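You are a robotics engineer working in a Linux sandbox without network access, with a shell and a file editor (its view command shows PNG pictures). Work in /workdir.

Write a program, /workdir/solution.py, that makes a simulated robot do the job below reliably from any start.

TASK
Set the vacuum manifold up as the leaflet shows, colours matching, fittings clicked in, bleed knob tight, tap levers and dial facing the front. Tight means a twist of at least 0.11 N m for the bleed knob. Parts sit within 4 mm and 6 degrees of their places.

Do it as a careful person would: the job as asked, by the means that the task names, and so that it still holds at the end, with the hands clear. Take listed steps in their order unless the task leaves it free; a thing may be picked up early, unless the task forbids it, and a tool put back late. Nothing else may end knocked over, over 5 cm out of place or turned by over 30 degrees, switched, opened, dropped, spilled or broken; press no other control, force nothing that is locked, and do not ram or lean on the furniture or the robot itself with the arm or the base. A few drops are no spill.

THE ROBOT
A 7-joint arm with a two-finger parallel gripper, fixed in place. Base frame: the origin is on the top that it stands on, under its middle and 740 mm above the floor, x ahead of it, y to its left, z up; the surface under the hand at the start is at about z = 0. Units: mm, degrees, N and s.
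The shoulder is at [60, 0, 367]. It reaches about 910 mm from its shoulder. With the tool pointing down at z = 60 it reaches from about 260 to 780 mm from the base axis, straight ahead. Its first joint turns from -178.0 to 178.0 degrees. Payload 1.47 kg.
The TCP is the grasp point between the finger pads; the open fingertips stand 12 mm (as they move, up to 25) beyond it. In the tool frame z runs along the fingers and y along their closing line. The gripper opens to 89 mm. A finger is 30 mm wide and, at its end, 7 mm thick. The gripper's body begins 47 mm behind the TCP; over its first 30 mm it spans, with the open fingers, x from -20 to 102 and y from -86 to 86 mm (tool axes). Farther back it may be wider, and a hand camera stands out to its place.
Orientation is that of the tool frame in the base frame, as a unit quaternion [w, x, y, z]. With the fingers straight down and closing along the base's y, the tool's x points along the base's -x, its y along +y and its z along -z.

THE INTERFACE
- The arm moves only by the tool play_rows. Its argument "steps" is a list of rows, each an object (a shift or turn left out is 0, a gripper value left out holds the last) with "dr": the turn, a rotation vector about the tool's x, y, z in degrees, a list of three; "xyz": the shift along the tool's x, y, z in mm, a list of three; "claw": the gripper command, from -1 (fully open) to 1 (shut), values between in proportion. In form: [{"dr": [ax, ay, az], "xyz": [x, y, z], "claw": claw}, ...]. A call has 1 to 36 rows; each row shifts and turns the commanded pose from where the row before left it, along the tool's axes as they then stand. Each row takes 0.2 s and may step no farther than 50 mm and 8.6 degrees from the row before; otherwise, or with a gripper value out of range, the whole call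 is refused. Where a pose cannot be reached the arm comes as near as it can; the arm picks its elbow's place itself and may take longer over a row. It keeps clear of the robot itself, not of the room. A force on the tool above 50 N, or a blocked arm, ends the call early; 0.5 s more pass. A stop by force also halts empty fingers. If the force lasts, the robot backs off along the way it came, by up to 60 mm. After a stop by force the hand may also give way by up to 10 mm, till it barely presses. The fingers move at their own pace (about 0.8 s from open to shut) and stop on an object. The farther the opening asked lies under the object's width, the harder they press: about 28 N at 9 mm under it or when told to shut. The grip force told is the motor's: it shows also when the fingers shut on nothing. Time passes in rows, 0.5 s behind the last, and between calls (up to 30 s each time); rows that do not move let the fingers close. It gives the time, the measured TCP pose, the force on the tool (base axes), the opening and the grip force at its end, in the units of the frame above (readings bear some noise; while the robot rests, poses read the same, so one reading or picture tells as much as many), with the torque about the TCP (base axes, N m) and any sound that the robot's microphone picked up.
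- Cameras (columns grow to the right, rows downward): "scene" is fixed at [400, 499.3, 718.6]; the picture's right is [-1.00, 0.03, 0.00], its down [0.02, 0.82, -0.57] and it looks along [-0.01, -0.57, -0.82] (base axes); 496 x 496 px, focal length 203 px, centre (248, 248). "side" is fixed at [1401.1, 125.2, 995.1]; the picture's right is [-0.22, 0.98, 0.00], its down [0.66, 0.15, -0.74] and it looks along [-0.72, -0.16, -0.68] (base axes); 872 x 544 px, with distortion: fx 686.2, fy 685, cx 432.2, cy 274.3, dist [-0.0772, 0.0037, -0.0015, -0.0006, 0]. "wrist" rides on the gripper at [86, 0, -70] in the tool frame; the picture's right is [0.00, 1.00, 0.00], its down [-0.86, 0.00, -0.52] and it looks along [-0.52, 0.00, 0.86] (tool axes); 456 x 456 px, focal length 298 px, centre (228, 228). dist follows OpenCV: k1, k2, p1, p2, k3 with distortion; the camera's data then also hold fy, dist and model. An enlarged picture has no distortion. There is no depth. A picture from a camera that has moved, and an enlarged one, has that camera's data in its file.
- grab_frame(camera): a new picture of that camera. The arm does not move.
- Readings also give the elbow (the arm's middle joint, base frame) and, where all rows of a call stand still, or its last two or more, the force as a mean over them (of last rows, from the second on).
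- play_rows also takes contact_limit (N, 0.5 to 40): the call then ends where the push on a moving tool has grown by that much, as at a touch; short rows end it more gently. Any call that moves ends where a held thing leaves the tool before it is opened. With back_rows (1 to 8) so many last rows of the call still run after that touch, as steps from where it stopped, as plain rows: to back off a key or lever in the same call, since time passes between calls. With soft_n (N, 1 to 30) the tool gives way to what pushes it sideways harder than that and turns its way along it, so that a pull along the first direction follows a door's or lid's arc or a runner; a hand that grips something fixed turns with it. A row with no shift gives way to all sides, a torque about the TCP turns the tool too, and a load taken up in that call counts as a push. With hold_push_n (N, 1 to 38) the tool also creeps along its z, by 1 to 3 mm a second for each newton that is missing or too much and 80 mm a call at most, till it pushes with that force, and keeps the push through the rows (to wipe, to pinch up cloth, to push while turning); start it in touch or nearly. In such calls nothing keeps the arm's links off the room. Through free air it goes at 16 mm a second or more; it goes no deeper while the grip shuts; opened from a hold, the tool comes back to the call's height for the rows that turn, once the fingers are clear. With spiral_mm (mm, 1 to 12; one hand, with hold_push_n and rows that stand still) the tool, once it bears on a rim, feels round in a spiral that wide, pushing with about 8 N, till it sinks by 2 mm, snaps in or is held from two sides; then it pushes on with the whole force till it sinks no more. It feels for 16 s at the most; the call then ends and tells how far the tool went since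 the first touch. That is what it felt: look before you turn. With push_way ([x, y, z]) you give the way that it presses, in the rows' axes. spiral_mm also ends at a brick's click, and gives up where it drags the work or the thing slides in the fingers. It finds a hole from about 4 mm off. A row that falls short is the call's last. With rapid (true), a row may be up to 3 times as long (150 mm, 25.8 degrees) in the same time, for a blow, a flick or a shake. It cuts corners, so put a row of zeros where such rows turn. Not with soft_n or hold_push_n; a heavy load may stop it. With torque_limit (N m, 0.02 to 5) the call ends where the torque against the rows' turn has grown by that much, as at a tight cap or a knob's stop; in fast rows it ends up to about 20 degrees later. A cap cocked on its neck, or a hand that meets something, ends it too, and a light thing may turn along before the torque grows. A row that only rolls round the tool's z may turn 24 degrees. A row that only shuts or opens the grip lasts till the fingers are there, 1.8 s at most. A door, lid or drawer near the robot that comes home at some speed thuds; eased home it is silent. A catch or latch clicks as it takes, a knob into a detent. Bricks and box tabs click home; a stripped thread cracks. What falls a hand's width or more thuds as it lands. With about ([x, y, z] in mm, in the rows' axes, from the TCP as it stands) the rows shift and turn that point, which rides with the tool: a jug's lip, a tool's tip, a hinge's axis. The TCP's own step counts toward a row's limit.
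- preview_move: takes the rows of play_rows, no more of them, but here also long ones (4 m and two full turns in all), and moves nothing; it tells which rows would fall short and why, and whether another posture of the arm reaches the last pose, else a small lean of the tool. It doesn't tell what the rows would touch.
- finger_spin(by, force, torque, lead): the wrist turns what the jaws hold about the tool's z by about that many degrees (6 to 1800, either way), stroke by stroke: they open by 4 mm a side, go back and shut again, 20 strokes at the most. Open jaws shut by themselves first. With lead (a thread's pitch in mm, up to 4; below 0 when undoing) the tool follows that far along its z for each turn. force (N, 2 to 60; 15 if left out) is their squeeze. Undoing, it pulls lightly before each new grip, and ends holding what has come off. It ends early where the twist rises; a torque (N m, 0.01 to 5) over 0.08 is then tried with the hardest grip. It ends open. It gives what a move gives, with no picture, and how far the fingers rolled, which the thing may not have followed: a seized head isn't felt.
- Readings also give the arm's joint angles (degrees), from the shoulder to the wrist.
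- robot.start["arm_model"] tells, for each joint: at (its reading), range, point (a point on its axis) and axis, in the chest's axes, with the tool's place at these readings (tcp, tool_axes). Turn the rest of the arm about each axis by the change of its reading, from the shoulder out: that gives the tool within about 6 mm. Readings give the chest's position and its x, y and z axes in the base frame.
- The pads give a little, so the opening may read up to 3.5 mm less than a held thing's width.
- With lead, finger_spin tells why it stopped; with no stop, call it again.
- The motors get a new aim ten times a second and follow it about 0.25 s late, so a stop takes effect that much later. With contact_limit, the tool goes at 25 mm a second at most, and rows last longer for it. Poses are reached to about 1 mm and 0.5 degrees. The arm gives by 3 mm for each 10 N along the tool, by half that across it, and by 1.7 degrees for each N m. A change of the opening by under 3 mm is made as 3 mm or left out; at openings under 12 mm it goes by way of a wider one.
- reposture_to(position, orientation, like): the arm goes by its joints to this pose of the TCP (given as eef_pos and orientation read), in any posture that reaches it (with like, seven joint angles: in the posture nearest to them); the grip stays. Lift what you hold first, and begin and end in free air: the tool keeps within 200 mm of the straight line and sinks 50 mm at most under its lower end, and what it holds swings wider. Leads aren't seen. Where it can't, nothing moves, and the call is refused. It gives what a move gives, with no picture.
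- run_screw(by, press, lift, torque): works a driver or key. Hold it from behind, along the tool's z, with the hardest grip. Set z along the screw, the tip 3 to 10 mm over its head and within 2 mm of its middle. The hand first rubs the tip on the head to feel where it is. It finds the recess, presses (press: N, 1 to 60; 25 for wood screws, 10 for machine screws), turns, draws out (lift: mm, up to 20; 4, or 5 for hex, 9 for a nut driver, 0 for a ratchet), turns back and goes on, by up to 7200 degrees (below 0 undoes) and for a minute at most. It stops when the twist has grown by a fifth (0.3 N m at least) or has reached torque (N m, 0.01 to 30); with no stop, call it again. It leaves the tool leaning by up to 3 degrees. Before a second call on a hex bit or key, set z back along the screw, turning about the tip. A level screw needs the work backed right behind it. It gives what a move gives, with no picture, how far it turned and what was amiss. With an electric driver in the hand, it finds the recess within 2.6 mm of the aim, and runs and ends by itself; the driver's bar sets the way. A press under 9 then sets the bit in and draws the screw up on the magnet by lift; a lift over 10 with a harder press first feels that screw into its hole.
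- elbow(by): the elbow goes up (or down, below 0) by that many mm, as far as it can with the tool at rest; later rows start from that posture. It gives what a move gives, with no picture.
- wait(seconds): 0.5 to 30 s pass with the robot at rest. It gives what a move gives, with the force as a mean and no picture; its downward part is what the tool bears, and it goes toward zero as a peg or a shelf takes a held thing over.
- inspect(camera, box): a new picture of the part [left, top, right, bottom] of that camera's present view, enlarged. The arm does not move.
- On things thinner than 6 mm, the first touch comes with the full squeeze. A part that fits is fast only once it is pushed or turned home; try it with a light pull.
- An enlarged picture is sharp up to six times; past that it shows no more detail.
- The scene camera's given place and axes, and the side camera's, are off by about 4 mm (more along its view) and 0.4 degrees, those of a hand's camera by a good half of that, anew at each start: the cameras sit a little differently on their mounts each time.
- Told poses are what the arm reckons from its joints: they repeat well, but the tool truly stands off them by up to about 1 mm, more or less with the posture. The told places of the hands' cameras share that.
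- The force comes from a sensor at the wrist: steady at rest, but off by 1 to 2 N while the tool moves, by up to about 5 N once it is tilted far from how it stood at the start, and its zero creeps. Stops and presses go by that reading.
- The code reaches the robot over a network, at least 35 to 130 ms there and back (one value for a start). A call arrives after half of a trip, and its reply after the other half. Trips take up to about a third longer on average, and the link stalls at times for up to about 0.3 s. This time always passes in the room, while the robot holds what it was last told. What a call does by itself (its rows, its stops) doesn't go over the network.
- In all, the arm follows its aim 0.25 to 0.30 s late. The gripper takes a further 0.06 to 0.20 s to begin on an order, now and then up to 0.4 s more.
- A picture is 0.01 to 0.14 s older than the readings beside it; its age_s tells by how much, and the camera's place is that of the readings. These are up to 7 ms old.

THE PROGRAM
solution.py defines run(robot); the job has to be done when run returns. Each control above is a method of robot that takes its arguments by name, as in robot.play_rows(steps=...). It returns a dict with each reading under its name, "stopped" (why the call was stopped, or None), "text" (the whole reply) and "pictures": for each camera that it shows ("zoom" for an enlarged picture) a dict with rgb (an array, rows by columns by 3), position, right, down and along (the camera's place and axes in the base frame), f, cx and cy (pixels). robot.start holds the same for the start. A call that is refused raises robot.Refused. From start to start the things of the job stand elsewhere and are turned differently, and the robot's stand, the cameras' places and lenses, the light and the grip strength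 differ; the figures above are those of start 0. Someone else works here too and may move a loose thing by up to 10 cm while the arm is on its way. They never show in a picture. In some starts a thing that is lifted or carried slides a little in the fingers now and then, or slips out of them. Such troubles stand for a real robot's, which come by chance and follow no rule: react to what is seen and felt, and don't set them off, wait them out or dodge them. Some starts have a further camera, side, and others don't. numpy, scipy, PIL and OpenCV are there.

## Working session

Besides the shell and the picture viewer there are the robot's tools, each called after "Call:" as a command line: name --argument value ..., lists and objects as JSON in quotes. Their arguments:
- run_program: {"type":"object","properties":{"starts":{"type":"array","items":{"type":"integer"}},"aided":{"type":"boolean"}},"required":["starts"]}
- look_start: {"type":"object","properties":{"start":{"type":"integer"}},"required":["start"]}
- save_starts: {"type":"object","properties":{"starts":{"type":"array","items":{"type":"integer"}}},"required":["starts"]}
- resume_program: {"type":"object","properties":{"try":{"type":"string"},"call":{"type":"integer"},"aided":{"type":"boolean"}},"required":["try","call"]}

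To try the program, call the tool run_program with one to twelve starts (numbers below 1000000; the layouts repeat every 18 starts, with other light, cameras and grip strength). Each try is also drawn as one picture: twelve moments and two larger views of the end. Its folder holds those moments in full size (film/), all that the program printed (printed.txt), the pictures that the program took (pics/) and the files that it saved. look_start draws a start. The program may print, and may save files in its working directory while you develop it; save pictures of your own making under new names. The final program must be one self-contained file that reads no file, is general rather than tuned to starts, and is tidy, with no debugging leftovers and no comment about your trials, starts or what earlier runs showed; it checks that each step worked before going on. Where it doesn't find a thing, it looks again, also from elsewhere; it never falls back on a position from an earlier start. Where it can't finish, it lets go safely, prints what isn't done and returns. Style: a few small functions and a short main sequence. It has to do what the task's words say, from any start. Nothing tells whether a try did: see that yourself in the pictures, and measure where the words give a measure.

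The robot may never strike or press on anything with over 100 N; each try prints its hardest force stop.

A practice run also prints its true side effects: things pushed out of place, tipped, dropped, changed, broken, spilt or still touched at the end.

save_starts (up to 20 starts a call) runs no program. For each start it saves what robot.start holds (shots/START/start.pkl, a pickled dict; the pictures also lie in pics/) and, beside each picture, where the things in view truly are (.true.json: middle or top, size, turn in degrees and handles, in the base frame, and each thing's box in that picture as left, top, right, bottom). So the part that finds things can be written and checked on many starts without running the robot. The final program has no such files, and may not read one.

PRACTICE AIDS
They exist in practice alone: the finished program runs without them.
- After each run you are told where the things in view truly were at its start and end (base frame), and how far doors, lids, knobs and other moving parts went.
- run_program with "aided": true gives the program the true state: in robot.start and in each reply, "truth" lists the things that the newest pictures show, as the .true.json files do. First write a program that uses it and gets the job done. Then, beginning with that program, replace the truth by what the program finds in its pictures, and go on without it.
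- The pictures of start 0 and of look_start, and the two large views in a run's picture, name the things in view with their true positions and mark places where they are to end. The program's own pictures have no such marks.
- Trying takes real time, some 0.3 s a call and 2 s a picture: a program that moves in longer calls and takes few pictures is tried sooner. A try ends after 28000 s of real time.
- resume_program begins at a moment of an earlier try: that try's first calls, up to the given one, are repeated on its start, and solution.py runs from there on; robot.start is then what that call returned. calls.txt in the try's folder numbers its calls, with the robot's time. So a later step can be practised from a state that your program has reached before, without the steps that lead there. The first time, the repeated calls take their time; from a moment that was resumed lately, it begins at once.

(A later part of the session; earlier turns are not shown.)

```bash
cd /workdir && cat src/b_models.py src/g_plan.py | head -420
```

```text
# ---------------------------------------------------------------- the things

@dataclass
class Solid:
    """A convex piece of a thing between two like rings of points. Higher layers are drawn over lower ones.

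    The paint "own" is the part's colour, "shiny" shows nothing but edges, "any" and "clear" just hide what is
    behind them, and "glass" shows only on a vial that has fallen over.
    """
    paint: str
    rings: np.ndarray
    layer: int = 0

    def moved(self, pose):
        return Solid(self.paint, apply(pose, self.rings), self.layer)

    def surface(self, spacing):
        closed = np.concatenate([self.rings, self.rings[:, :1]], 1)
        steps = np.ceil(np.linalg.norm(np.diff(closed[0], axis=0), axis=1) / spacing).astype(int)
        at = np.concatenate([i + np.arange(n) / n for i, n in enumerate(steps)])
        low, high = (np.stack([np.interp(at, np.arange(len(ring)), column) for column in ring.T], 1) for ring in closed)
        sheets = [(low, high), (low, low.mean(0)), (high, high.mean(0))]
        return np.concatenate([np.linspace(a, b, int(np.linalg.norm(a - b, axis=1).min() / spacing) + 2).reshape(-1, 3)
                               for a, b in sheets])


def drum(paint, z0, z1, diameter, top_diameter=None, at=(0, 0), layer=0):
    angles = np.linspace(0, 2 * np.pi, 40, endpoint=False)
    return Solid(paint, np.array([np.c_[at[0] + d / 2 * np.cos(angles), at[1] + d / 2 * np.sin(angles), np.full(40, z)]
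                                  for z, d in ((z0, diameter), (z1, top_diameter or diameter))]), layer)


def block(paint, xs, ys, zs, layer=0):
    corners = [(xs[0], ys[0]), (xs[1], ys[0]), (xs[1], ys[1]), (xs[0], ys[1])]
    return Solid(paint, np.array([[(x, y, z) for x, y in corners] for z in zs], float), layer)


def facing_front(z):
    return shift(0, 0, z) @ turn(X, 90)


# Each thing has its origin under its foot, z up and its front toward -y.
COLOURS = ("red", "yellow", "green", "blue")
PORT_X = dict(zip(COLOURS, (-80, -36, 36, 80)))
BAR_X = {"nipple": -66, "gauge": 0, "knob": 66}
BAR_Y, BAR_TOP, TANK_FLOOR, TANK_RIM, RACK_TOP, PLATE_TOP = -65, 34, 17, 98, 18, 100
SHAPES = {
    "manifold": [block("blue", (-130, 130), (-86, 38), (0, 8)),
                 block("any", (-85, 85), (BAR_Y - 14, BAR_Y + 14), (8, BAR_TOP), 1),
                 block("white", (-85, 85), (BAR_Y - 14, BAR_Y + 14), (BAR_TOP, BAR_TOP), 2),
                 *[drum("hole", BAR_TOP, BAR_TOP, 8.4, at=(x, BAR_Y), layer=3) for x in BAR_X.values()],
                 *[block("any", (-120, 120), ys, (8, TANK_RIM), 4) for ys in ((-29, -24), (24, 29))],
                 *[block("any", xs, (-29, 29), (8, TANK_RIM), 4) for xs in ((-120, -115), (115, 120))]],
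    "leaflet": [block("sheet", (-220, 220), (0, 310), (0, 0)).moved(turn(X, 60))],
    "plate": [block("any", (-130, 139), (-130, 215), (68, PLATE_TOP))],
    "stand": [drum("any", PLATE_TOP, 300, 130, at=(60, 0)), drum("any", PLATE_TOP, 1000, 70, at=(-100, 170))],
    "keep-out": [block("any", (-137, 146), (-137, 222), (85, 107)), drum("any", 115, 300, 170, at=(60, 0))],
    "fingers": [block("black", (-14.05, 15.15), (side * 44.4, side * 52.15), (-10, 11)) for side in (1, -1)],
    "carrier": [block("any", (-111.5, 111.5), (-20.5, 20.5), (0, 8)),
                block("any", (-109, 109), (-18.5, 18.5), (8, 32)),
                block("white", (-109, 109), (-18.5, 18.5), (32, 32), 1),
                *[drum("hole", 32, 32, 19.2, at=(x, 0), layer=2) for x in PORT_X.values()],
                drum("any", 32, 76, 16, layer=3)],
    "lid": [block("any", (-120, 120), (-29, 29), (21.5, 33)),
            block("white", (-120, 120), (-29, 29), (33, 33), 1),
            *[drum(colour, 33, 33, 31.6, at=(x, 0), layer=2) for colour, x in PORT_X.items()],
            *[drum("any", 33, 43, 14, 12, at=(x, 0), layer=3) for x in PORT_X.values()]],
    "vial": [drum("glass", 0, 21.6, 18.2), drum("own", 21.6, 54.3, 18.3), drum("clear", 54.3, 60, 18.3)],
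    "knob": [drum("yellow", 0, 7, 7.6), drum("yellow", 7, 14, 14), drum("dark", 14, 27.5, 26.7),
             drum("black", 27.5, 27.5, 4.2)],
    "nipple": [drum("yellow", 0.3, 12, 8.8), drum("yellow", 12.3, 27.7, 16), drum("yellow", 28, 46, 8.8)],
    "gauge": [drum("yellow", 0.3, 11, 8), block("yellow", (-7.5, 7.5), (-7.5, 7.5), (11, 20)),
              *[drum(paint, z0, z1, d).moved(facing_front(40))
                for paint, z0, z1, d in (("mirror", -11, -11, 38), ("shiny", -10, 10, 40), ("white", 11, 11, 35.5))]],
    "tap": [drum("white", 0, 8, 4.5), drum("own", 8, 34.6, 12.5, 11.8),
            drum("black", 6.3, 11, 5.6).moved(facing_front(16)),
            block("black", (-7.2, 7.2), (-15.6, -11), (13.6, 18.7))],
    "cartridge": [drum("white", 0, 8, 4.5), drum("white", 8, 12, 11, 17.3), drum("white", 12, 26.2, 17.3),
                  drum("own", 26.2, 64.3, 17.4), drum("white", 64.3, 70, 17.3), drum("white", 70, 72, 22),
                  drum("shiny", 72, 72, 14.2)],
}
ROUND, LARGE = ("vial", "knob", "nipple", "cartridge"), ("carrier", "lid")


def cloud_of(solids, spacing):
    points = np.concatenate([solid.surface(spacing) for solid in solids if solid.paint != "hole"])
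    return points[np.unique(np.round(points / (0.7 * spacing)), axis=0, return_index=True)[1]]


CLOUDS = {kind: cloud_of(solids, 5 if kind in ("leaflet", "plate", "stand", "keep-out") else 2.5)
          for kind, solids in SHAPES.items()}


def lying(height, spin=0, lean=90):
    """A pose on the bench with the foot toward +x and the foot's middle at this height."""
    return shift(0, 0, height) @ turn(Y, -lean) @ turn(Z, spin)


def standing(*heights):
    return [shift(0, 0, z) for z in heights]


# How a thing is found: the paint of a telltale patch, the patch's middle, its area, and how the thing may rest.
SIGNS = {
    "manifold": ("white", (0, BAR_Y, BAR_TOP), (2500, 8000), standing(0)),
    "lid": ("red", (PORT_X["red"], 0, 33), (350, 900), standing(0)),
    "carrier": ("white", (0, 0, 30), (3500, 14000), standing(0)),
    "vial": ("own", (0, 0, 36), (50, 1100), standing(0) + [lying(9.3)]),
    "knob": ("spot", (0, 0, 21), (200, 1900), standing(0, RACK_TOP - 7) + [lying(3.1, lean=54), lying(13.4)]),
    "nipple": ("yellow", (0, 0, 22), (170, 750), [lying(8)]),
    "gauge": ("yellow", (0, 0, 12), (70, 450),
              [lying(11, -90), lying(11, 90), lying(3.7, 0, 66), lying(3.7, 180, 66)]),
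    "tap": ("own", (0, 0, 23), (60, 520), standing(RACK_TOP - 8) + [lying(6.3, spin) for spin in (0, 90, 180)]),
    "cartridge": ("own", (0, 0, 45), (350, 1000), [lying(8.8), lying(20.2, lean=100)]),
}
# How else a part may come to rest when it falls, as its spin and lean: on its head, or a tap on its lever.
FALLEN = {**dict.fromkeys(ROUND, [(0, 180)]), "tap": [(0, 180), (-90, 121), (-90, 46)]}


@dataclass(eq=False)
class Thing:
    kind: str
    colour: str = ""
    pose: np.ndarray = None
    done: bool = False
    square: bool = True
    handled: bool = False
    detours: int = 0

    def __str__(self):
        return f"{self.colour} {self.kind}".strip()

    def paint(self, name):
        return self.colour if name == "own" else name

    def at(self, pose):
        return replace(self, pose=pose)

    def upright(self):
        """Whether it stands on its foot or on its head."""
        return abs(self.pose[2, 2]) > 0.99

    def level(self):
        """The height of what it lies on: the bench or a rack."""
        return RACK_TOP if self.cloud()[:, 2].min() > RACK_TOP - 4 else 0

    def set_on(self, level):
        return self.at(raised(self.pose, level - self.cloud()[:, 2].min()))

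    def rests(self):
        """The ways in which it may rest; a small part that has been in the hand may have fallen, also onto a rack."""
        usual = SIGNS[self.kind][3]
        if not self.handled or self.kind in LARGE:
            return usual
        rests = usual + [self.at(lying(0, spin, lean)).set_on(0).pose for spin, lean in FALLEN.get(self.kind, ())]
        return rests + [raised(rest, RACK_TOP) for rest in rests if self.at(rest).cloud()[:, 2].min() < 4]

    def cloud(self):
        return apply(self.pose, CLOUDS[self.kind])

    def middle(self):
        return apply(self.pose, (CLOUDS[self.kind].min(0) + CLOUDS[self.kind].max(0)) / 2)


# ---------------------------------------------------------------- the hand's shape

CAMERA = frame(np.array([[0, 1, 0], [-.8553, 0, -.5181], [-.5181, 0, .8553]]).T, (86, 0, -70))
FULLY_OPEN = 88


def fingertip(opening):
    """How far the fingertips stand beyond the TCP."""
    return np.interp(opening, (0, 22, 45, 67, 89), (24, 24.3, 23, 19, 12))


@cache
def hand_boxes(opening):
    """The hand's +y half as boxes (x, y, z ranges) in the tool frame, the pad first."""
    y, tip = opening / 2, fingertip(opening)
    elbow = np.interp(opening, (0, 45, 89), (52, 72, 87))
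    return np.array([[(-15, 15), (y, y + 7), (tip - 38, tip)],
                     [(-7, 7), (y + 7, y + 14), (tip - 40, tip - 8)],
                     [(-12, 12), (y + 2, y + 19), (tip - 52, tip - 39)],
                     [(-12, 12), (y + 2, y + 33), (tip - 70, tip - 49)],
                     [(-6, 6), (y + 20, elbow), (tip - 100, tip - 56)],
                     [(-27, 31), (-52, 52), (-85, -47)],
                     [(-39, 39), (-52, 52), (-170, -85)],
                     [(-56, 80), (-17, 17), (-132, -80)],
                     [(76, 110), (-15, 15), (-100, -64)],
                     [(-55, 55), (-58, 58), (-300, -150)]], float)

# ---------------------------------------------------------------- choosing grasps

# Where a part may be held: a cost, the spot between the pads, the width there, and the closing line (None: any).
HOLDS = {
    "carrier": [(0, (0, 0, 64), 16, None)],
    "lid": [*((abs(x) / 25, (x, 0, 28.5), 58, Y) for x in (0, 25, -25, 45, -45, 60, -60)),
            *((6, (x, 0, 40), 13.5, X) for x in (36, -36))],
    "vial": [(0, (0, 0, 52), 18.6, None), (0.5, (0, 0, 36), 18.6, None), (2, (0, 0, 30), 61, Z)],
    "knob": [(0, (0, 0, 23), 27.6, None), (3, (0, 0, 17), 27.6, None)],
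    "nipple": [(0, (0, 0, 22), 16, None), (0, (0, 0, 39.5), 9, None), (0.5, (0, 0, 42), 9, None),
               (2, (0, 0, 23), 47, Z)],
    "gauge": [(0, (0, 0, 42), 40, X), *((1, (0, 0, 40), 40, turn(Y, angle)[:3, 0]) for angle in (30, -30)),
              (2, (0, 0, 30), 61, Z), (0, (0, 0, 44), 22, Y)],
    "tap": [(-1, (0, -4.7, 16), 22, Y), (0, (0, -4.7, 20), 22, Y), (2, (0, 0, 29), 12.6, None),
            (2, (0, -8, 17), 14.6, X), (2, (0, 0, 17.3), 35.5, Z), (2.5, (0, 0, 32), 12.6, None),
            (4, (0, -18.3, 16), 14.6, X)],
    "cartridge": [*((cost, (0, 0, z), 17.4, None) for cost, z in ((0, 50), (0, 38), (1, 58), (1.5, 24))),
                  (2, (0, 0, 36.5), 74, Z), (4, (0, 0, 71), 22, None)],
}
TILTS = (0, 8, 15, 30, 38, 45, 52, 60)
# How a part may be put down on the bench.
ASIDE = {"carrier": standing(0), "lid": standing(0), "vial": standing(0), "knob": [lying(3.1, lean=54), lying(13.4)],
         "nipple": [lying(8)], "gauge": [lying(11, -90)], "cartridge": [lying(8.8)],
         "tap": [lying(6.3, spin) for spin in (0, 90, 180)]}
RISES = (0, 8, 18, 35, 60)
# How far each finger may stand off a part that it goes past, with a cost.
TAKING = (0, 7), (0.5, 4), (1.5, 2.5)
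SWIVELLING = (0, 22), (0.3, 16), (0.8, 11), (1.5, 7)
LEAVING = (0, 5), (0.3, 3)
NO_WAY = (np.inf, None, None)


@dataclass
class Grasp:
    """The tool's pose on a part, the width held, and the openings to take and to leave it with.

    The fingers swivel the part by an angle about a spot as they shut; first is the tool's pose before any slip.
    """
    tool: np.ndarray
    width: float
    wide: float = 0
    leave: float = 0
    swivel: np.ndarray = None
    first: np.ndarray = None

    def settled(self, thing):
        """The pose that the fingers give a thing as they shut on it."""
        return thing.pose if self.swivel is None else thing.pose @ self.swivel


def slant(pose):
    return angle_between(pose[:3, 2], -Z)


def closing_lines(line, up):
    """The directions in which the fingers may close for a hold, on a thing that rests with this side up."""
    if line is None and abs(up[2]) > 0.98:
        lines = [turn(Z, angle)[:3, 0] for angle in range(0, 180, 15)]
    elif line is None:
        lines = [apply(turn(Z, lean), unit(np.cross(Z, up))) for lean in (0, 10, -10, 18, -18)]
    else:
        lines = [apply(turn(up, skew), line) for skew in ((0, 8, -8) if line is Z else (0,)) if abs(line @ up) < 0.3]
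    return lines + [-y for y in lines]


def grasps(thing, holds=None):
    """The ways to hold a thing as it rests now, with a cost for holding it by the pads' edge or with a slanted hand."""
    up, floor = thing.pose[2, :3], thing.level() + 1.3
    for cost, spot, width, line in holds or HOLDS[thing.kind]:
        for y, tilt in itertools.product(closing_lines(line, up), {*TILTS, *(-tilt for tilt in TILTS)}):
            z = turn(y, tilt)[:3, :3] @ unit(y * (y @ up) - up)
            asides = (0, 6, 10, 12) if abs(tilt) > 20 else (0,) if up[2] > 0.98 else (0, 4, -4, 10, -10)
            for aside in np.copysign(1, tilt) * np.array(asides):
                tips = frame(np.c_[np.cross(y, z), y, z], spot) @ shift(aside, 0, -fingertip(width))
                deepest = (min(hand_floor(thing.pose @ tips, width + more) for more in (0, 6)) - floor) / -(z @ up)
                for depth in {min(11, deepest), min(6, deepest)}:
                    tool = tips @ shift(0, 0, depth)
                    if depth > 2.5 and hand_gap(tool, width, CLOUDS[thing.kind], 1) > -0.5:
                        yield (cost + (tilt / 45) ** 2 + 3 * abs(y @ up) + (11 - depth) / 6 + abs(aside) / 20,
                               Grasp(tool, width))


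def swivelling_grasps(room, thing):
    """The ways to meet a round thing on its side askew, for where the hand has no room or reach to meet it square."""
    for hold in HOLDS[thing.kind][:2] if thing.kind in ROUND and abs(thing.pose[2, 2]) < 0.3 else ():
        square = list(grasps(thing, [hold]))
        for angle in (20, -20, 35, -35, 50, -50):
            swivel = about(hold[1], turn(thing.pose[2, :3], angle))
            more = 2 + abs(angle) / 20 + 3 * (room.distance(thing.at(thing.pose @ swivel).cloud(), 2.5) < 2.5)
            yield from ((cost + more, replace(grasp, swivel=swivel)) for cost, grasp in square)


def clearance(room, thing, grasp, spares):
    """The cost of going down onto a thing or up from it, and the opening that goes past everything best."""
    pose, options = grasp.settled(thing) @ grasp.tool, [NO_WAY[:2]]
    shut = room.gap(pose, grasp.width) * (hand_floor(pose, grasp.width) > 0.8)
    for cost, spare in spares:
        opening = min(grasp.width + 2 * spare, FULLY_OPEN)
        gap = shut * (hand_floor(pose, opening) > 0.8)
        for between in np.arange(grasp.width + 15, opening, 15) if gap > 0.5 else ():
            gap = min(gap, room.gap(pose, between))
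        for rise in RISES:
            if gap > 0.5:
                gap = min(gap, room.gap(raised(pose, rise), opening))
                gap *= hand_gap(inv(thing.pose) @ raised(pose, rise), opening, CLOUDS[thing.kind], 1) > 0.5
        if gap > 0.5:
            options.append((cost + 3 / gap - 0.5, opening))
        if gap == shut:
            break
    return min(options)


def access(room, thing, grasp, spares):
    """The cost of having the hand on a thing, for want of room or of reach, and the opening to come or go with."""
    pose = grasp.settled(thing) @ grasp.tool
    key = spares, grasp.width, np.int32(np.round(pose * (20, 20, 20, 1))).tobytes()
    if key not in room.costs:
        cost, opening = clearance(room, thing, grasp, spares)
        joints = room.posture(pose) if opening else None
        if joints is None or any(room.posture(raised(pose, rise), joints) is None for rise in (112, 55)):
            room.costs[key] = NO_WAY[:2]
        else:
            failures = sum(np.abs(untwist(inv(pose) @ failed)).max() < 20 for failed in room.tried)
            strain = np.array([joints[4] / 120, min(joints[5] - 30, 0) / 40, joints[6] / 400])
            room.costs[key] = cost + 3 * failures + strain @ strain, opening
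    return room.costs[key]


def slant_costs(places, grasp):
    """The places' own costs, plus one for the slant at which the hand would stand there."""
    tools = np.array([pose for _, pose in places]) @ grasp.tool
    slants = np.degrees(np.arccos(np.clip(-tools[:, 2, 2], -1, 1)))
    possible = (slants < 64) & (np.abs(tools[:, 2, 1]) < 0.35)
    return np.where(possible, [cost for cost, _ in places] + (slants / 45) ** 2, np.inf)


def best_place(room, thing, grasp, places, most=12):
    """The cheapest of the places (cost, pose) to leave a held thing at: its cost, the opening there, and its pose."""
    costs, best, grasp = slant_costs(places, grasp), NO_WAY, replace(grasp, swivel=None)
    for k in np.argsort(costs):
        if costs[k] + 0.25 < min(most, best[0]):
            cost, opening = access(room, thing.at(places[k][1]), grasp, LEAVING)
            if costs[k] + cost < min(most, best[0]):
                best = costs[k] + cost, opening, places[k][1]
    return best


def plan_transfer(room, thing, choice, places, most=12):
    """The cheapest way to take a thing to one of the places with one of the grasps: its cost, grasp and place."""
    best = NO_WAY
    for least, cost, grasp in sorted(((cost + slant_costs(places, grasp).min(), cost, grasp)
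                                      for cost, grasp in choice), key=lambda option: option[0]):
        if least + 0.25 < min(most, best[0]):
            taking, wide = access(room, thing, grasp, TAKING if grasp.swivel is None else SWIVELLING)
            leaving, leave, place = best_place(room, thing, grasp, places, min(most, best[0]) - cost - taking)
            if leave:
                best = cost + taking + leaving, replace(grasp, wide=wide, leave=leave), place
    return best


def free_spots(room, manifold, size):
    """Places on the bench, apart from each other, with the most room around them and in the easiest reach."""
    spots = apply(manifold.pose, [(x, y, 0) for x in range(-300, 440, 15) for y in range(-280, 110, 15)])
    space = cKDTree(room.points[room.points[:, 2] < 120, :2]).query(spots[:, :2])[0] - size
    merit = np.minimum(space, 70) - np.abs(np.linalg.norm(spots[:, :2] - room.arm.shoulder[:2], axis=1) - 470) / 5
    merit[space < 0] = -np.inf
    while np.isfinite(merit.max()):
        spot = spots[merit.argmax()]
        merit[np.linalg.norm(spots - spot, axis=1) < 70] = -np.inf
        yield spot


def squared(thing):
    """The thing as the shutting fingers will set it: a tap on its side rolls till its lever is upright or level."""
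    up = thing.pose[2, :3]
    if thing.kind != "tap" or abs(up[2]) > 0.9:
        return thing
    return thing.at(thing.pose @ turn(Z, (heading(up) + 45) % 90 - 45))


def stops(room, manifold, thing, places):
    """The poses on the bench from which a thing could be taken to one of the places, each with the cost of that.

    A thing that rests on its head is first let down on its side, or a tap on its lever and foot, anywhere.
    """
    spots, is_tap = list(itertools.islice(free_spots(room, manifold, 30), 4)), thing.kind == "tap"
    upturned = thing.pose[2, 2] < (-0.3 if is_tap else -0.9)
    for rest in [lying(24), lying(24, 180)] + [lying(1.7, -90, 46)] * is_tap if upturned else ASIDE[thing.kind]:
        onward = sorted(((cost + best_place(room, thing, grasp, places)[0], grasp)
                         for cost, grasp in grasps(thing.at(rest)) if cost < 4 - 3.8 * rest[2, 2] and not upturned),
                        key=lambda option: option[0])
        for spot, yaw in itertools.product(spots, range(0, 360, 30)):
            moved, least = thing.at(turn(Z, yaw) @ rest), 0 if upturned else 12
            moved.pose = shift((spot - moved.middle()) * (1, 1, 0)) @ moved.pose
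            for cost, grasp in onward if room.distance(moved.cloud(), 12) >= 12 else ():
                if cost + 0.5 < least:
                    least = min(least, cost + access(room, moved, grasp, TAKING)[0])
            if least < 12:
                yield least, moved.pose


def plan_detour(room, manifold, thing, places, most):
    """The cheapest way to put a thing down somewhere from where it can then be taken to one of the places."""
    options, choice = list(stops(room, manifold, thing, places)), [*grasps(thing), *swivelling_grasps(room, thing)]
    return plan_transfer(room, thing, choice, options, most) if options else NO_WAY
```

```bash
cd /workdir && cat dev/hooks.py; cat src/e_room.py; ls tries 2>/dev/null | tail -30; ls
```

```text
import pickle, time
np.set_printoptions(precision=2, suppress=True, linewidth=200)
def overlay(view,things,k=1):
    im=cv2.resize(np.clip(view.rgb,0,255).astype(np.uint8),None,fx=k,fy=k,interpolation=cv2.INTER_CUBIC)
    for t in things:
        if t is None or t.pose is None: continue
        for paint,o,_ in draw(t,view):
            if paint!='any': cv2.polylines(im,[np.int32(np.clip((o+.5)*k-.5,-9000,9000)*16)],True,(255,0,255),1,cv2.LINE_AA,4)
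    return im
N=[0]
def show(name,view,things):
    N[0]+=1; cv2.imwrite(f'v{N[0]:03d}_{name}.jpg'.replace(' ','_'),overlay(view,things)[...,::-1])
def pack(v): return (np.clip(v.rgb,0,255).astype(np.uint8),v.f,v.centre+.5,v.tool,v.opening)
class Proxy:
    def __init__(s,r,n=0): s._r=r; s.n=n; s.start=r.start; s.Refused=r.Refused
    def __getattr__(s,k):
        f=getattr(s._r,k)
        def g(**a): s.n+=1; return f(**a)
        return g
def save(st,name):
    d=dict(taken_from=st.taken_from,bias=st.arm.bias,square=[t.square for t in st.things],poses=[t.pose for t in st.things],done=[t.done for t in st.things],lens=st.lens,tint=st.tint,n=st.arm.robot.n,model=st.arm.robot.start['arm_model'],f=st.focal,
           clutter=None if st.clutter is None else {k:np.packbits(v) for k,v in st.clutter.taken.items()},origin=getattr(st,'origin',None),
           held=None if st.held is None else st.things.index(st.held),grasp=None if st.grasp is None else vars(st.grasp))
    open(f'state_{st.arm.robot.n:04d}_{name}.pkl'.replace(' ','_'),'wb').write(pickle.dumps(d))
def begin(robot):
    if 'STATE' not in globals(): return Station(Proxy(robot))
    import base64,gzip; d=pickle.loads(gzip.decompress(base64.b64decode(STATE))); p=Proxy(robot,d['n']); p.start=dict(robot.start,arm_model=d['model'],pictures={'wrist':{'f':d['f']}})
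    st=Station(p); st.lens,st.tint=d['lens'],d['tint']
    for t,a,b in zip(st.things,d['poses'],d['done']): t.pose,t.done=a,b
    if d['held'] is not None: st.held,st.grasp=st.things[d['held']],Grasp(**d['grasp'])
    st.clutter=Clutter(st.manifold.pose); st.taken_from=d.get('taken_from'); st.arm.bias=d.get('bias',np.zeros(3)); st.arm.read(robot.start)
    for t,q in zip(st.things,d.get('square',[])): t.square=q
    for k,v in (d.get('clutter') or {}).items(): t=st.clutter.taken[k]; t[:]=np.unpackbits(v)[:t.size].reshape(t.shape)
    return st
def extra(text):
    return ' | '.join(l for l in text.split('\n') if l.split(':')[0] not in('eef_pos','orientation','contact_force','moment','grip_width','grasp_force','joint angles','elbow','chest position','chest axes','joints allow a turn about the tool\'s z of'))
def showpts(name,view,pts,things=()):
    im=overlay(view,things)
    for P in pts:
        for u,v in view.project(P).round().astype(int):
            if 0<=u<im.shape[1] and 0<=v<im.shape[0]: im[v,u]=(255,255,0) if P[0,2]<20 else (255,0,0)
    N[0]+=1; cv2.imwrite(f'v{N[0]:03d}_{name}.jpg'.replace(' ','_'),im[...,::-1])


def left(st,place): return (inv(st.manifold.pose)[:3,:3]@(st.arm.pose@inv(st.grasp.tool)-place)[:3,3])
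def brief(t):
    t=extra(t)
    for a,b in (("the force on the tool changed by as much as was asked; the commanded pose now lies on the row's line, as far along as the tool got",'touch'),('; the commanded pose is now the measured one',''),('it sank and bears again, or is held from two sides','sank'),('the tool went since the first touch','went'),('stopped in row','row')): t=t.replace(a,b)
    return ' | '.join(x for x in t.split(' | ') if not x.startswith(('t:','mean force')))
def note(st,place,tag): print('   ',tag,'' if place is None else left(st,place).round(1),'F',st.arm.force,'w',st.arm.width,brief(st.arm.text)[:200])
SCORES={}
def note_score(part,score): SCORES[str(part)]=score
def note_plan(st,part,g,place,direct): print(f'{part} #{st.arm.robot.n}','direct' if direct else 'DETOUR','slants %.0f %.0f'%(slant(part.pose@g.tool),slant(place@g.tool)),'w',g.width,g.wide,'' if g.swivel is None else 'SWIVEL %.0f'%np.linalg.norm(untwist(g.swivel)[3:]),'lik %.2f'%SCORES.get(str(part),0),'at',apply(inv(st.manifold.pose),part.middle()).round())
def note_grasp(st,view,part,found):
    T=view.tool; print('    held %.2f'%edge_support(part,view,.25),'' if found is part else 'SLID %s %.2f'%(np.r_[T[:3,:3].T@(found.pose-part.pose)[:3,3],untwist(inv(T)@found.pose@inv(part.pose)@T)[4]][[0,2,3]].round(1),edge_support(found,view,.25)))
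    show(f'{part} held',view,[found]); keep('held',st,part,[view])
def note_seen(st,part,found,views):
    print('    seen',untwist(inv(seat(st,part))@found.pose).round(1),'lik %.2f'%likeness_in(found,views),len(views))
    for v in views: show(f'{part} seen',v,[found])
    keep('seen',st,found,views)
def keep(tag,st,part,views):
    pickle.dump(dict(kind=part.kind,colour=part.colour,pose=part.pose,lens=st.lens,tint=st.tint,views=[pack(v) for v in views],poses=[t.pose for t in st.things]),open(f'k{st.arm.robot.n:04d}_{tag}_{part}.pkl'.replace(' ','_'),'wb'))
def note_host(st,base,found,views):
    print('  host',base,untwist(inv(base.pose)@found.pose)[[0,1,5]].round(1),'lik %.2f'%likeness_in(found,views),len(views)); keep('host',st,base,views)
def note_hover(st,found,view):
    print('    hover lik %.2f shown %.2f'%(likeness_in(found,[view]),view.shows(found.cloud()).mean())); show(f'{found} hover',view,[found]); keep('hover',st,found,[view])
def note_press(arm,rest,sent,gone): print('      .',(arm.force-rest).round(1),gone.round(1),'eased' if sent is None else sent.round(1),'SNAP' if arm.clicked() else '',arm.stopped or '')
def note_pushed(st,height,lean): print('    pushed to %.1f'%height,'lean',lean.round(1),'SNAP' if st.arm.clicked() else 'SILENT')
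def note_state(st,name): save(st,name)
def note_stock(st,views):
    keep('stock',st,st.manifold,views); print('stock missing',[str(p) for p in st.parts if p.pose is None],'lens',untwist(inv(CAMERA)@st.lens))

# ---------------------------------------------------------------- keeping clear

CORNERS = np.array(list(itertools.product((0, 1), repeat=3)))


def hand_floor(pose, opening):
    """The height of the hand's lowest point."""
    corners = hand_boxes(opening)[:, np.arange(3), CORNERS].reshape(-1, 3)
    return pose[2, 3] + (corners[:, [0, 2]] @ pose[2, [0, 2]] - np.abs(corners[:, 1] * pose[2, 1])).min()


def hand_gap(pose, opening, points, most=6):
    """The least distance between the hand and the points, up to most; below 0 where they are inside it."""
    local = np.float32(pose[:3, :3].T) @ (points.T - np.float32(pose[:3, 3:]))
    local[1] = np.abs(local[1])
    for boxes in np.split(hand_boxes(opening), (2, 5, 7, 9)):
        low, high = np.float32(boxes[:, :, :1].min(0) - most), np.float32(boxes[:, :, 1:].max(0) + most)
        near = local[:, ((local > low) & (local < high)).all(0)]
        if near.size:
            beyond = np.maximum(boxes[:, :, :1] - near, near - boxes[:, :, 1:])
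            most = min(most, (np.linalg.norm(np.maximum(beyond, 0), axis=1) + np.minimum(beyond.max(1), 0)).min())
        if most < 0:
            break
    return most


def overlap(thing, other):
    """Whether one of two things has its middle within the other's bounds."""
    for a, b in ((thing, other), (other, thing)):
        middle = apply(inv(b.pose), a.middle())
        if ((middle > CLOUDS[b.kind].min(0) - 2) & (middle < CLOUDS[b.kind].max(0) + 2)).all():
            return True
    return False


class Clutter:
    """A map of whatever else stands on the bench: low where it is grey like the racks, else up to a vial's height."""

    LEVELS = {RACK_TOP: (4, 11, RACK_TOP), 35: (28, 35), 55: (45, 60)}

    def __init__(self, origin):
        grid = np.stack(np.meshgrid(np.arange(-440, 560, 2), np.arange(-380, 280, 2), 0), -1)
        self.cells = apply(origin, grid[:, :, 0])
        self.taken = {level: np.zeros(self.cells.shape[:2], bool) for level in self.LEVELS}

    def update(self, views, known):
        masks = [cv2.dilate(silhouettes(known, view), disc(6 * view.f / view.eye[2])) for view in views]
        for level, taken in self.taken.items():
            seen, strange, free = np.zeros((3, *taken.shape), bool)
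            for view, mask in zip(views, masks):
                pixels = view.project(self.cells + level * Z)
                shown = view.shows(self.cells.reshape(-1, 3) + level * Z).reshape(taken.shape)
                lower = ("bench", "metal", "black") if level > RACK_TOP else ("bench",)
                clear = sum(view.match(paint, pixels) for paint in lower) > 0.5
                seen |= shown
                free |= shown & clear
                strange |= shown & (lookup(mask, pixels) == 0)
            taken[seen] = cv2.morphologyEx(np.uint8(strange & ~free), cv2.MORPH_OPEN, np.ones((3, 3)))[seen]

    def points(self):
        return [self.cells[taken] + z * Z for level, taken in self.taken.items() for z in self.LEVELS[level]]


class Room:
    """The obstacles around the hand, as points."""

    def __init__(self, arm, things, clutter=(), tried=()):
        self.arm, self.tried = arm, tried
        self.points = np.concatenate([thing.cloud() for thing in things] + list(clutter))
        self.barred = np.r_[self.points, CLOUDS["keep-out"]]
        self.tree = cKDTree(self.points)
        self.nearby, self.costs = {}, {}

    def around(self, pose):
        cell = tuple(np.round(apply(pose, (0, 0, -120)) / 40))
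        if cell not in self.nearby:
            near = np.linalg.norm(self.barred - 40 * np.array(cell), axis=1) < 240
            self.nearby[cell] = np.asfortranarray(self.barred[near], np.float32)
        return self.nearby[cell]

    def gap(self, pose, opening, most=6):
        return hand_gap(pose, opening, self.around(pose), most)

    def distance(self, points, most):
        return min(self.tree.query(points, distance_upper_bound=most)[0].min(), most)

    def arm_fits(self, joints):
        _, points, _ = self.arm.reckon(joints)
        links = np.r_[np.linspace(points[1], points[3], 5)[2:], np.linspace(points[3], points[4], 7), points[6:]]
        return self.distance(links, 80) >= 80 and links[:, 2].min() > 80

    def posture(self, pose, near=None):
        joints = self.arm.posture(pose, near)
        return joints if joints is not None and self.arm_fits(joints) else None

    def passes(self, joints, opening, load):
        """Whether the arm, with the load's points in its hand, is well clear of everything on the bench."""
        pose = self.arm.reckon(joints)[0]
        carried = apply(pose, load)
        return (min(hand_floor(pose, opening), carried[:, 2].min()) > 84 and self.gap(pose, opening, 12) >= 12
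                and self.distance(carried, 12) >= 12 and self.arm_fits(joints))

    def way_out(self, opening, load):
        """The nearest pose, level with the hand, from which its load can be lifted past the robot's plate."""
        plate = SHAPES["keep-out"][0].rings[0, :, :2]
        for distance, angle in itertools.product(range(0, 130, 10), range(0, 360, 30)):
            way = [shift(k * turn(Z, angle)[:3, 0]) @ self.arm.pose for k in range(0, distance + 1, 5)]
            footprint = apply(way[-1], load)[:, :2]
            if not ((footprint > plate.min(0)) & (footprint < plate.max(0))).all(1).any():
                poses = way[1:] + [raised(way[-1], height) for height in range(10, 100, 10)]
                if not distance or all(self.gap(pose, opening) > 0.5 and self.distance(apply(pose, load), 3) >= 3
                                       and self.posture(pose, self.arm.joints) is not None for pose in poses):
                    return way[-1]
        raise Setback("there is no way out from under the robot's plate")

    def route(self, goal, opening, load, near):
        """The lowest way up, across and down to a pose: the pose to rise to, and the posture to go down from."""
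        last = self.arm.posture(goal, near)
        for height in (100, 130, 160, 200, 250, 300, 360, 420) if last is not None else ():
            up, over = (raised(pose, max(0, height - pose[2, 3])) for pose in (self.arm.pose, goal))
            first, last_over = self.arm.posture(up, self.arm.joints), self.arm.posture(over, last)
            if last_over is not None and (first is not None or height <= self.arm.pose[2, 3]):
                first = self.arm.joints if first is None or height <= self.arm.pose[2, 3] else first
                way = np.linspace(first, last_over, int(np.abs(last_over - first).max() / 3) + 2)
                if all(self.passes(joints, opening, load) for joints in way):
                    return up, last_over
        raise Setback("there is no clear way to go")
dev
pics
runs
shots
solution.py
src
start0
```

```bash
cd /workdir && ls runs | tail -32; for r in runs/045_start69 runs/045_start68; do echo == $r; ls $r | grep state_ | head -14; awk '/^carrier/{p=1} /^lid/{p=0} p' $r/printed.txt | cut -c1-150 | head -90; done
```

```text
041_start3
041_start4
041_start7
042_start58
042_start59
042_start60
042_start61
042_start62
042_start63
042_start64
042_start65
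043_start63
044_start64
045_start66
045_start67
045_start68
045_start69
045_start70
045_start71
045_start72
045_start73
046_start66
047_start74
047_start75
047_start76
047_start77
047_start78
047_start79
047_start84
047_start90
048_start80
048_start81
== runs/045_start69
state_0084_carrier.pkl
state_0114_carrier_over.pkl
state_0127_red_vial.pkl
state_0158_red_vial_over.pkl
state_0163_yellow_vial.pkl
state_0197_yellow_vial_over.pkl
state_0202_green_vial.pkl
state_0232_green_vial_over.pkl
state_0237_blue_vial.pkl
state_0270_blue_vial_over.pkl
state_0278_lid.pkl
state_0344_lid_over.pkl
state_0356_knob.pkl
state_0391_knob_over.pkl
carrier #97 direct slants 0 0 w 16 30  lik 0.81 at [-296.   79.   38.]
    hover lik 0.83 shown 1.00
    held 0.78 
    down [ 0.6 -0.8  0. ] F [-0.4 -0.3 -0.2] w 13.6 row 11: touch
    seen [ 1.2 -1.1 -0.9  0.  -0.   0.3] lik 0.90 2
  host carrier [-0.   0.2 -0. ] lik 0.85 2
red vial #142 direct slants 8 8 w 18.6 32.6  lik 0.82 at [405. -37.  30.]
    hover lik 0.95 shown 1.00
    held 0.88 
    down [-0.3  0.4  0.3] F [-0.5 -0.2  0.2] w 18.4 row 10: touch
  host carrier [ 0.2 -0.  -0. ] lik 0.84 2
yellow vial #182 direct slants 8 8 w 18.6 32.6  lik 0.92 at [-109. -209.   30.]
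    hover lik 0.98 shown 1.00
    held 0.72 
    down [ 0.5  0.5 -0.2] F [-0.7  0.   1. ] w 18.0 row 11: touch
  host carrier [-0.3 -0.  -0. ] lik 0.83 2
green vial #217 direct slants 0 0 w 18.6 32.6  lik 0.87 at [24. 74. 30.]
    hover lik 0.98 shown 1.00
    held 0.83 
    down [-0.3 -0.2  0.1] F [-0.2 -0.1  0.2] w 18.0 row 10: touch
  host carrier [ 0.3  0.2 -0. ] lik 0.86 2
blue vial #254 direct slants 0 0 w 18.6 32.6  lik 0.89 at [ 187. -213.   30.]
    hover lik 0.98 shown 1.00
    held 0.68 
    down [ 0.4  0.  23.2] F [-0.2 -0.1 -0.3] w 18.4 row 5: touch
      . [ 0.1 -0.2 -0.2] [-1.1 -1.6 -4.3] [-1.1 -1.  -3. ]  
    down [-0.6 -2.4 -0.3] F [-0.1 -0.1  0.3] w 18.4 row 9: touch
  host manifold [-0.1  0.1  0. ] lik 0.76 2
== runs/045_start68
state_0079_carrier.pkl
state_0109_carrier_over.pkl
state_0125_red_vial.pkl
state_0163_red_vial_over.pkl
state_0168_yellow_vial.pkl
state_0212_yellow_vial_over.pkl
state_0217_green_vial.pkl
state_0249_green_vial_over.pkl
state_0278_blue_vial.pkl
state_0307_blue_vial_over.pkl
state_0312_lid.pkl
state_0341_lid_over.pkl
state_0358_knob.pkl
state_0389_knob_over.pkl
carrier #95 direct slants 15 15 w 16 30  lik 0.87 at [-309. -136.   38.]
    hover lik 0.77 shown 0.97
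    held 0.48 SLID [-0.5  0.8 -1.4] 0.82
    down [-0.2  0.9 77.7] F [ 0.5 -0.1 -1.1] w 14.1 row 2: touch
      . [ 0.6 -0.7 -0.8] [ 0.5  2.  -2.3] [-0.2  1.5 -3. ]  
    down [ 1.6  0.  -0.6] F [ 0.2 -1.4 -1.1] w 14.1 row 11: touch
    seen [ 1.4 -0.2 -1.3 -0.   0.   0. ] lik 0.91 2
  host carrier [-0.1 -0.4 -0. ] lik 0.92 2
red vial #147 direct slants 0 0 w 18.6 32.6  lik 0.75 at [265. 235.  30.]
    hover lik 0.96 shown 1.00
    held 0.83 
    down [-0.2 -0.4  0.1] F [ 0.1  0.7 -0.2] w 18.5 row 10: touch
  host carrier [-0.7 -0.2 -0.2] lik 0.78 2
yellow vial #197 direct slants 8 8 w 18.6 32.6  lik 0.92 at [ 438. -181.   30.]
    hover lik 0.98 shown 1.00
    held 0.69 
    down [-0.8  1.6 -0.1] F [0.1 0.3 0.8] w 17.0 row 10: touch
  host carrier [-0.5  0.4  0.2] lik 0.76 2
green vial #233 direct slants 8 8 w 18.6 32.6  lik 0.83 at [106.  94.  30.]
    hover lik 0.96 shown 1.00
    held 0.81 
    down [-0.4  0.4 23.2] F [ 0.5  0.  -0.2] w 18.5 row 4: touch
      . [ 1.3  0.1 -0.3] [-0.8  2.3 -1.9] [-0.2  1.5 -3. ]  
    down [ 0.5  0.4 23.7] F [0.  0.1 0.9] w 18.5 row 5: touch
      . [ 0.4 -1.4  0.3] [-0.2  2.1 -2.6] [-0.2  1.5 -3. ]  
    down [ 2.5  0.8 10.6] F [-0.3 -2.3 -0.7] w 18.5 row 6: touch
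      . [ 0.2 -3.7  0.5] [ 0.6  0.3 -1. ] [-0.2  1.5 -3. ]  
    held 0.75 
    down [-2.6 -0.6 27.4] F [ 0.4 -0.3  0.1] w 18.5 row 3: touch
      . [ 0.6 -0.1  0.1] [-0.5  1.8 -2.2] [-0.2  1.5 -3. ]  
    down [-0.2  0.1 23.1] F [ 0.2  0.3 -0.2] w 18.5 row 2: touch
      . [ 0.4 -0.1 -0.2] [-0.3  1.2 -2.8] [-0.2  1.5 -3. ]  
    down [ 1.3  0.1 -0.5] F [0.4 0.4 0.8] w 18.5 row 10: touch
  host carrier [ 1.6  0.2 -0.4] lik 0.80 2
blue vial #294 direct slants 0 0 w 18.6 32.6  lik 0.87 at [-136. -140.   30.]
    hover lik 0.98 shown 1.00
    held 0.77 
    down [-1.3 -0.2  0.2] F [ 0.4 -0.2  0.1] w 17.8 row 10: touch
  host manifold [0.1 0.2 0. ] lik 0.74 2
```

```bash
cd /workdir && grep -n "def fit_lengthwise" -A22 src/c_vision.py; grep -n "^def fit(" -A52 src/c_vision.py; grep -n "^def likeness_in" -B22 -A8 src/c_vision.py
```

```text
294:def fit_lengthwise(thing, views, leeway=ON_BENCH):
295-    """Fits a long thing from several places along its length, since its long edges match at all of them."""
296-    options = []
297-    for x in range(-48, 49, 12):
298-        found = fit(thing.at(thing.pose @ shift(x, 0, 0)), views, leeway, reaches=(8, 5, 3, 1.5, 0.8))
299-        options.append((likeness_in(found, views) * (1 if x else 1.15), found))
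300-    return ranked(options)[0][1]
301-
302-
303-def fit_in_hand(thing, view):
304-    """The held thing as the picture shows it: where it was taken, unless it has clearly slid or turned on the pads."""
305-    view.colour_blind = True
306-    pads, options = view.tool @ shift(0, 0, 13), []
307-    firm = fit(thing, [view], (0.1, 0.05, 0.1, 0.05, 0.05, 0.05), pads[:3, :3], (1.5, 0.8))
308-    slips = [(0, shift(aside * view.pose[:3, 1]) @ pads @ turn(Y, angle) @ inv(pads) @ thing.pose)
309-             for angle in range(-18, 19, 6) for aside in (-4, 0, 4)]
310-    rolls = [(0.03, thing.pose @ about((0, 0, 40), turn(Y, angle))) for angle in range(-15, 16, 3)]
311-    for cost, pose in slips + rolls * (thing.kind == "gauge"):
312-        slid = fit(thing.at(pose), [view], (1, 0.05, 1, 0.3, 2, 0.5), pads[:3, :3], (3, 1.5, 0.8))
313-        change = untwist(inv(pads) @ slid.pose @ inv(thing.pose) @ pads) / (5, 5, 5, 10, 10, 10)
314-        options.append((edge_support(slid, view, 0.25) - 0.02 * change @ change - cost, slid))
315-    merit, slid = ranked(options)[0]
316-    return slid if merit > 1.1 * edge_support(firm, view, 0.25) + 0.02 else thing
259:def fit(thing, views, leeway=ON_BENCH, axes=np.eye(3), reaches=(5, 3, 1.5, 0.8), lens=None, lens_leeway=(1,) * 6):
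260-    """The thing, moved till its edges match the pictures; leeway is how far it may be off along and about axes.
261-
262-    With a lens (the camera's pose on the hand), that is fitted too, turning about the fingertips, and changed in place.
263-    """
264-    pivot, start = frame(axes, thing.middle()), thing.pose
265-    first_lens, tips = None if lens is None else lens.copy(), apply(inv(CAMERA), (0, 0, 5))
266-    leeway = np.r_[leeway, lens_leeway]
267-    change = np.zeros(12)
268-    for reach in reaches:
269-        rows = []
270-        for view in views:
271-            edges = find_edges(thing, view, reach)
272-            spots, planes, weight = edges[:, :3], edges[:, 3:6], edges[:, 6]
273-            noise = 0.05 + 0.4 / view.scale(thing.middle())
274-            slopes = [np.c_[planes @ at[:3, :3], np.radians(np.cross(spots - at[:3, 3], planes) @ at[:3, :3])]
275-                      for at in (pivot, view.pose @ shift(tips))]
276-            rows.append(np.c_[slopes[0], -slopes[1] * (lens is not None), ((spots - view.eye) * planes).sum(1),
277-                              np.full(len(edges), noise), weight * min(1, 60 / (weight.sum() + 1))])
278-        rows = np.concatenate(rows)
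279-        slopes, (gaps, noise, weight) = rows[:, :12], rows[:, 12:].T
280-        step = np.zeros(12)
281-        for spread in (reach, reach / 2, reach / 4, reach / 8):
282-            trust = weight / noise ** 2 / (1 + ((gaps + slopes @ step) / (noise + spread / 2)) ** 2) ** 2
283-            step = -np.linalg.solve((slopes.T * trust) @ slopes + np.diag(leeway ** -2.0),
284-                                    (slopes.T * trust) @ gaps + change / leeway ** 2)
285-        change += step
286-        thing = thing.at(pivot @ twist(change[:6]) @ inv(pivot) @ start)
287-        if lens is not None:
288-            lens[:] = first_lens @ about(tips, twist(change[6:]))
289-            for view in views:
290-                view.set_lens(lens)
291-    return thing
292-
293-
294-def fit_lengthwise(thing, views, leeway=ON_BENCH):
295-    """Fits a long thing from several places along its length, since its long edges match at all of them."""
296-    options = []
297-    for x in range(-48, 49, 12):
298-        found = fit(thing.at(thing.pose @ shift(x, 0, 0)), views, leeway, reaches=(8, 5, 3, 1.5, 0.8))
299-        options.append((likeness_in(found, views) * (1 if x else 1.15), found))
300-    return ranked(options)[0][1]
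301-
302-
303-def fit_in_hand(thing, view):
304-    """The held thing as the picture shows it: where it was taken, unless it has clearly slid or turned on the pads."""
305-    view.colour_blind = True
306-    pads, options = view.tool @ shift(0, 0, 13), []
307-    firm = fit(thing, [view], (0.1, 0.05, 0.1, 0.05, 0.05, 0.05), pads[:3, :3], (1.5, 0.8))
308-    slips = [(0, shift(aside * view.pose[:3, 1]) @ pads @ turn(Y, angle) @ inv(pads) @ thing.pose)
309-             for angle in range(-18, 19, 6) for aside in (-4, 0, 4)]
310-    rolls = [(0.03, thing.pose @ about((0, 0, 40), turn(Y, angle))) for angle in range(-15, 16, 3)]
311-    for cost, pose in slips + rolls * (thing.kind == "gauge"):
163-        fill(labels, outline - low, paints.index(paint))
164-    clear = (view.hidden[crop] == 0) | (np.linalg.norm(thing.middle() - view.tool[:3, 3]) < 45)
165-    scores, weights = [], []
166-    for index, paint in enumerate(paints):
167-        area = (labels == index) & clear
168-        if paint in ("", "any", "clear", "shiny", "hole") or area.sum() < 12:
169-            continue
170-        match = view.paints[paint][crop] / MATCH
171-        score = np.minimum(match[area], 1).mean()
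172-        if paint == thing.paint(SIGNS.get(thing.kind, [""])[0]):
173-            around = (cv2.dilate(np.uint8(area), np.ones((2 * rim + 1,) * 2)) > 0) & ~area & clear
174-            around &= ~np.isin(paints, ("any", "clear"))[labels]
175-            score -= 0.7 * match[around].sum() / max(around.sum(), 1)
176-        scores.append(max(score, 0.05))
177-        weights.append(area.sum() ** 0.25)
178-    return (np.exp(np.average(np.log(scores), weights=weights)), shown) if scores else (0, 0)
179-
180-
181-def ranked(scored):
182-    return sorted(scored, key=lambda item: -item[0])
183-
184-
185:def likeness_in(thing, views):
186-    """The likeness in paints and edges over several pictures, where those that agree count the most."""
187-    scores, shares = np.reshape([likeness(thing, view) for view in views], (-1, 2)).T.astype(float)
188-    for index in np.flatnonzero(scores):
189-        scores[index] = np.sqrt(scores[index] * edge_support(thing, views[index]))
190-    return np.sqrt(scores ** 2 @ shares / max(shares.sum(), 0.8))
191-
192-
193-def outline_samples(thing, view):
Run 038: full success 0,6,16; failed carrier 3,4; red cart 3, green cart 7, red+green cart 12, lid 17. 8 parallel OK (50 min)
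[ctx8] started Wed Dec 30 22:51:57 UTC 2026
[ctx10] started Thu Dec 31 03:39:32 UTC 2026
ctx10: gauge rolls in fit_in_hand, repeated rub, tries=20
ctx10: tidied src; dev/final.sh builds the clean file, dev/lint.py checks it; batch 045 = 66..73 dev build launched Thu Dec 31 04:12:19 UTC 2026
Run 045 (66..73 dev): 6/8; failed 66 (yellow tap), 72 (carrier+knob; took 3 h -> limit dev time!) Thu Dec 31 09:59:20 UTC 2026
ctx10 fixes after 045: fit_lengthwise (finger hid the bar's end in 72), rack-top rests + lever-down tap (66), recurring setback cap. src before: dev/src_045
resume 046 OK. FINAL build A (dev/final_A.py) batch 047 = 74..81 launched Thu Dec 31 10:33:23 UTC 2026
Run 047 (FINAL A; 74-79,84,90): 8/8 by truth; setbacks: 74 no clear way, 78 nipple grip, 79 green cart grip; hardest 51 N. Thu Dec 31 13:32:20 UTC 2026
Run 048 (FINAL A; 80,81) returned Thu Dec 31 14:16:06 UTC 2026
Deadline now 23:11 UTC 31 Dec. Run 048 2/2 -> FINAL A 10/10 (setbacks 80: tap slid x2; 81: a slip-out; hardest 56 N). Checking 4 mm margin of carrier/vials
```

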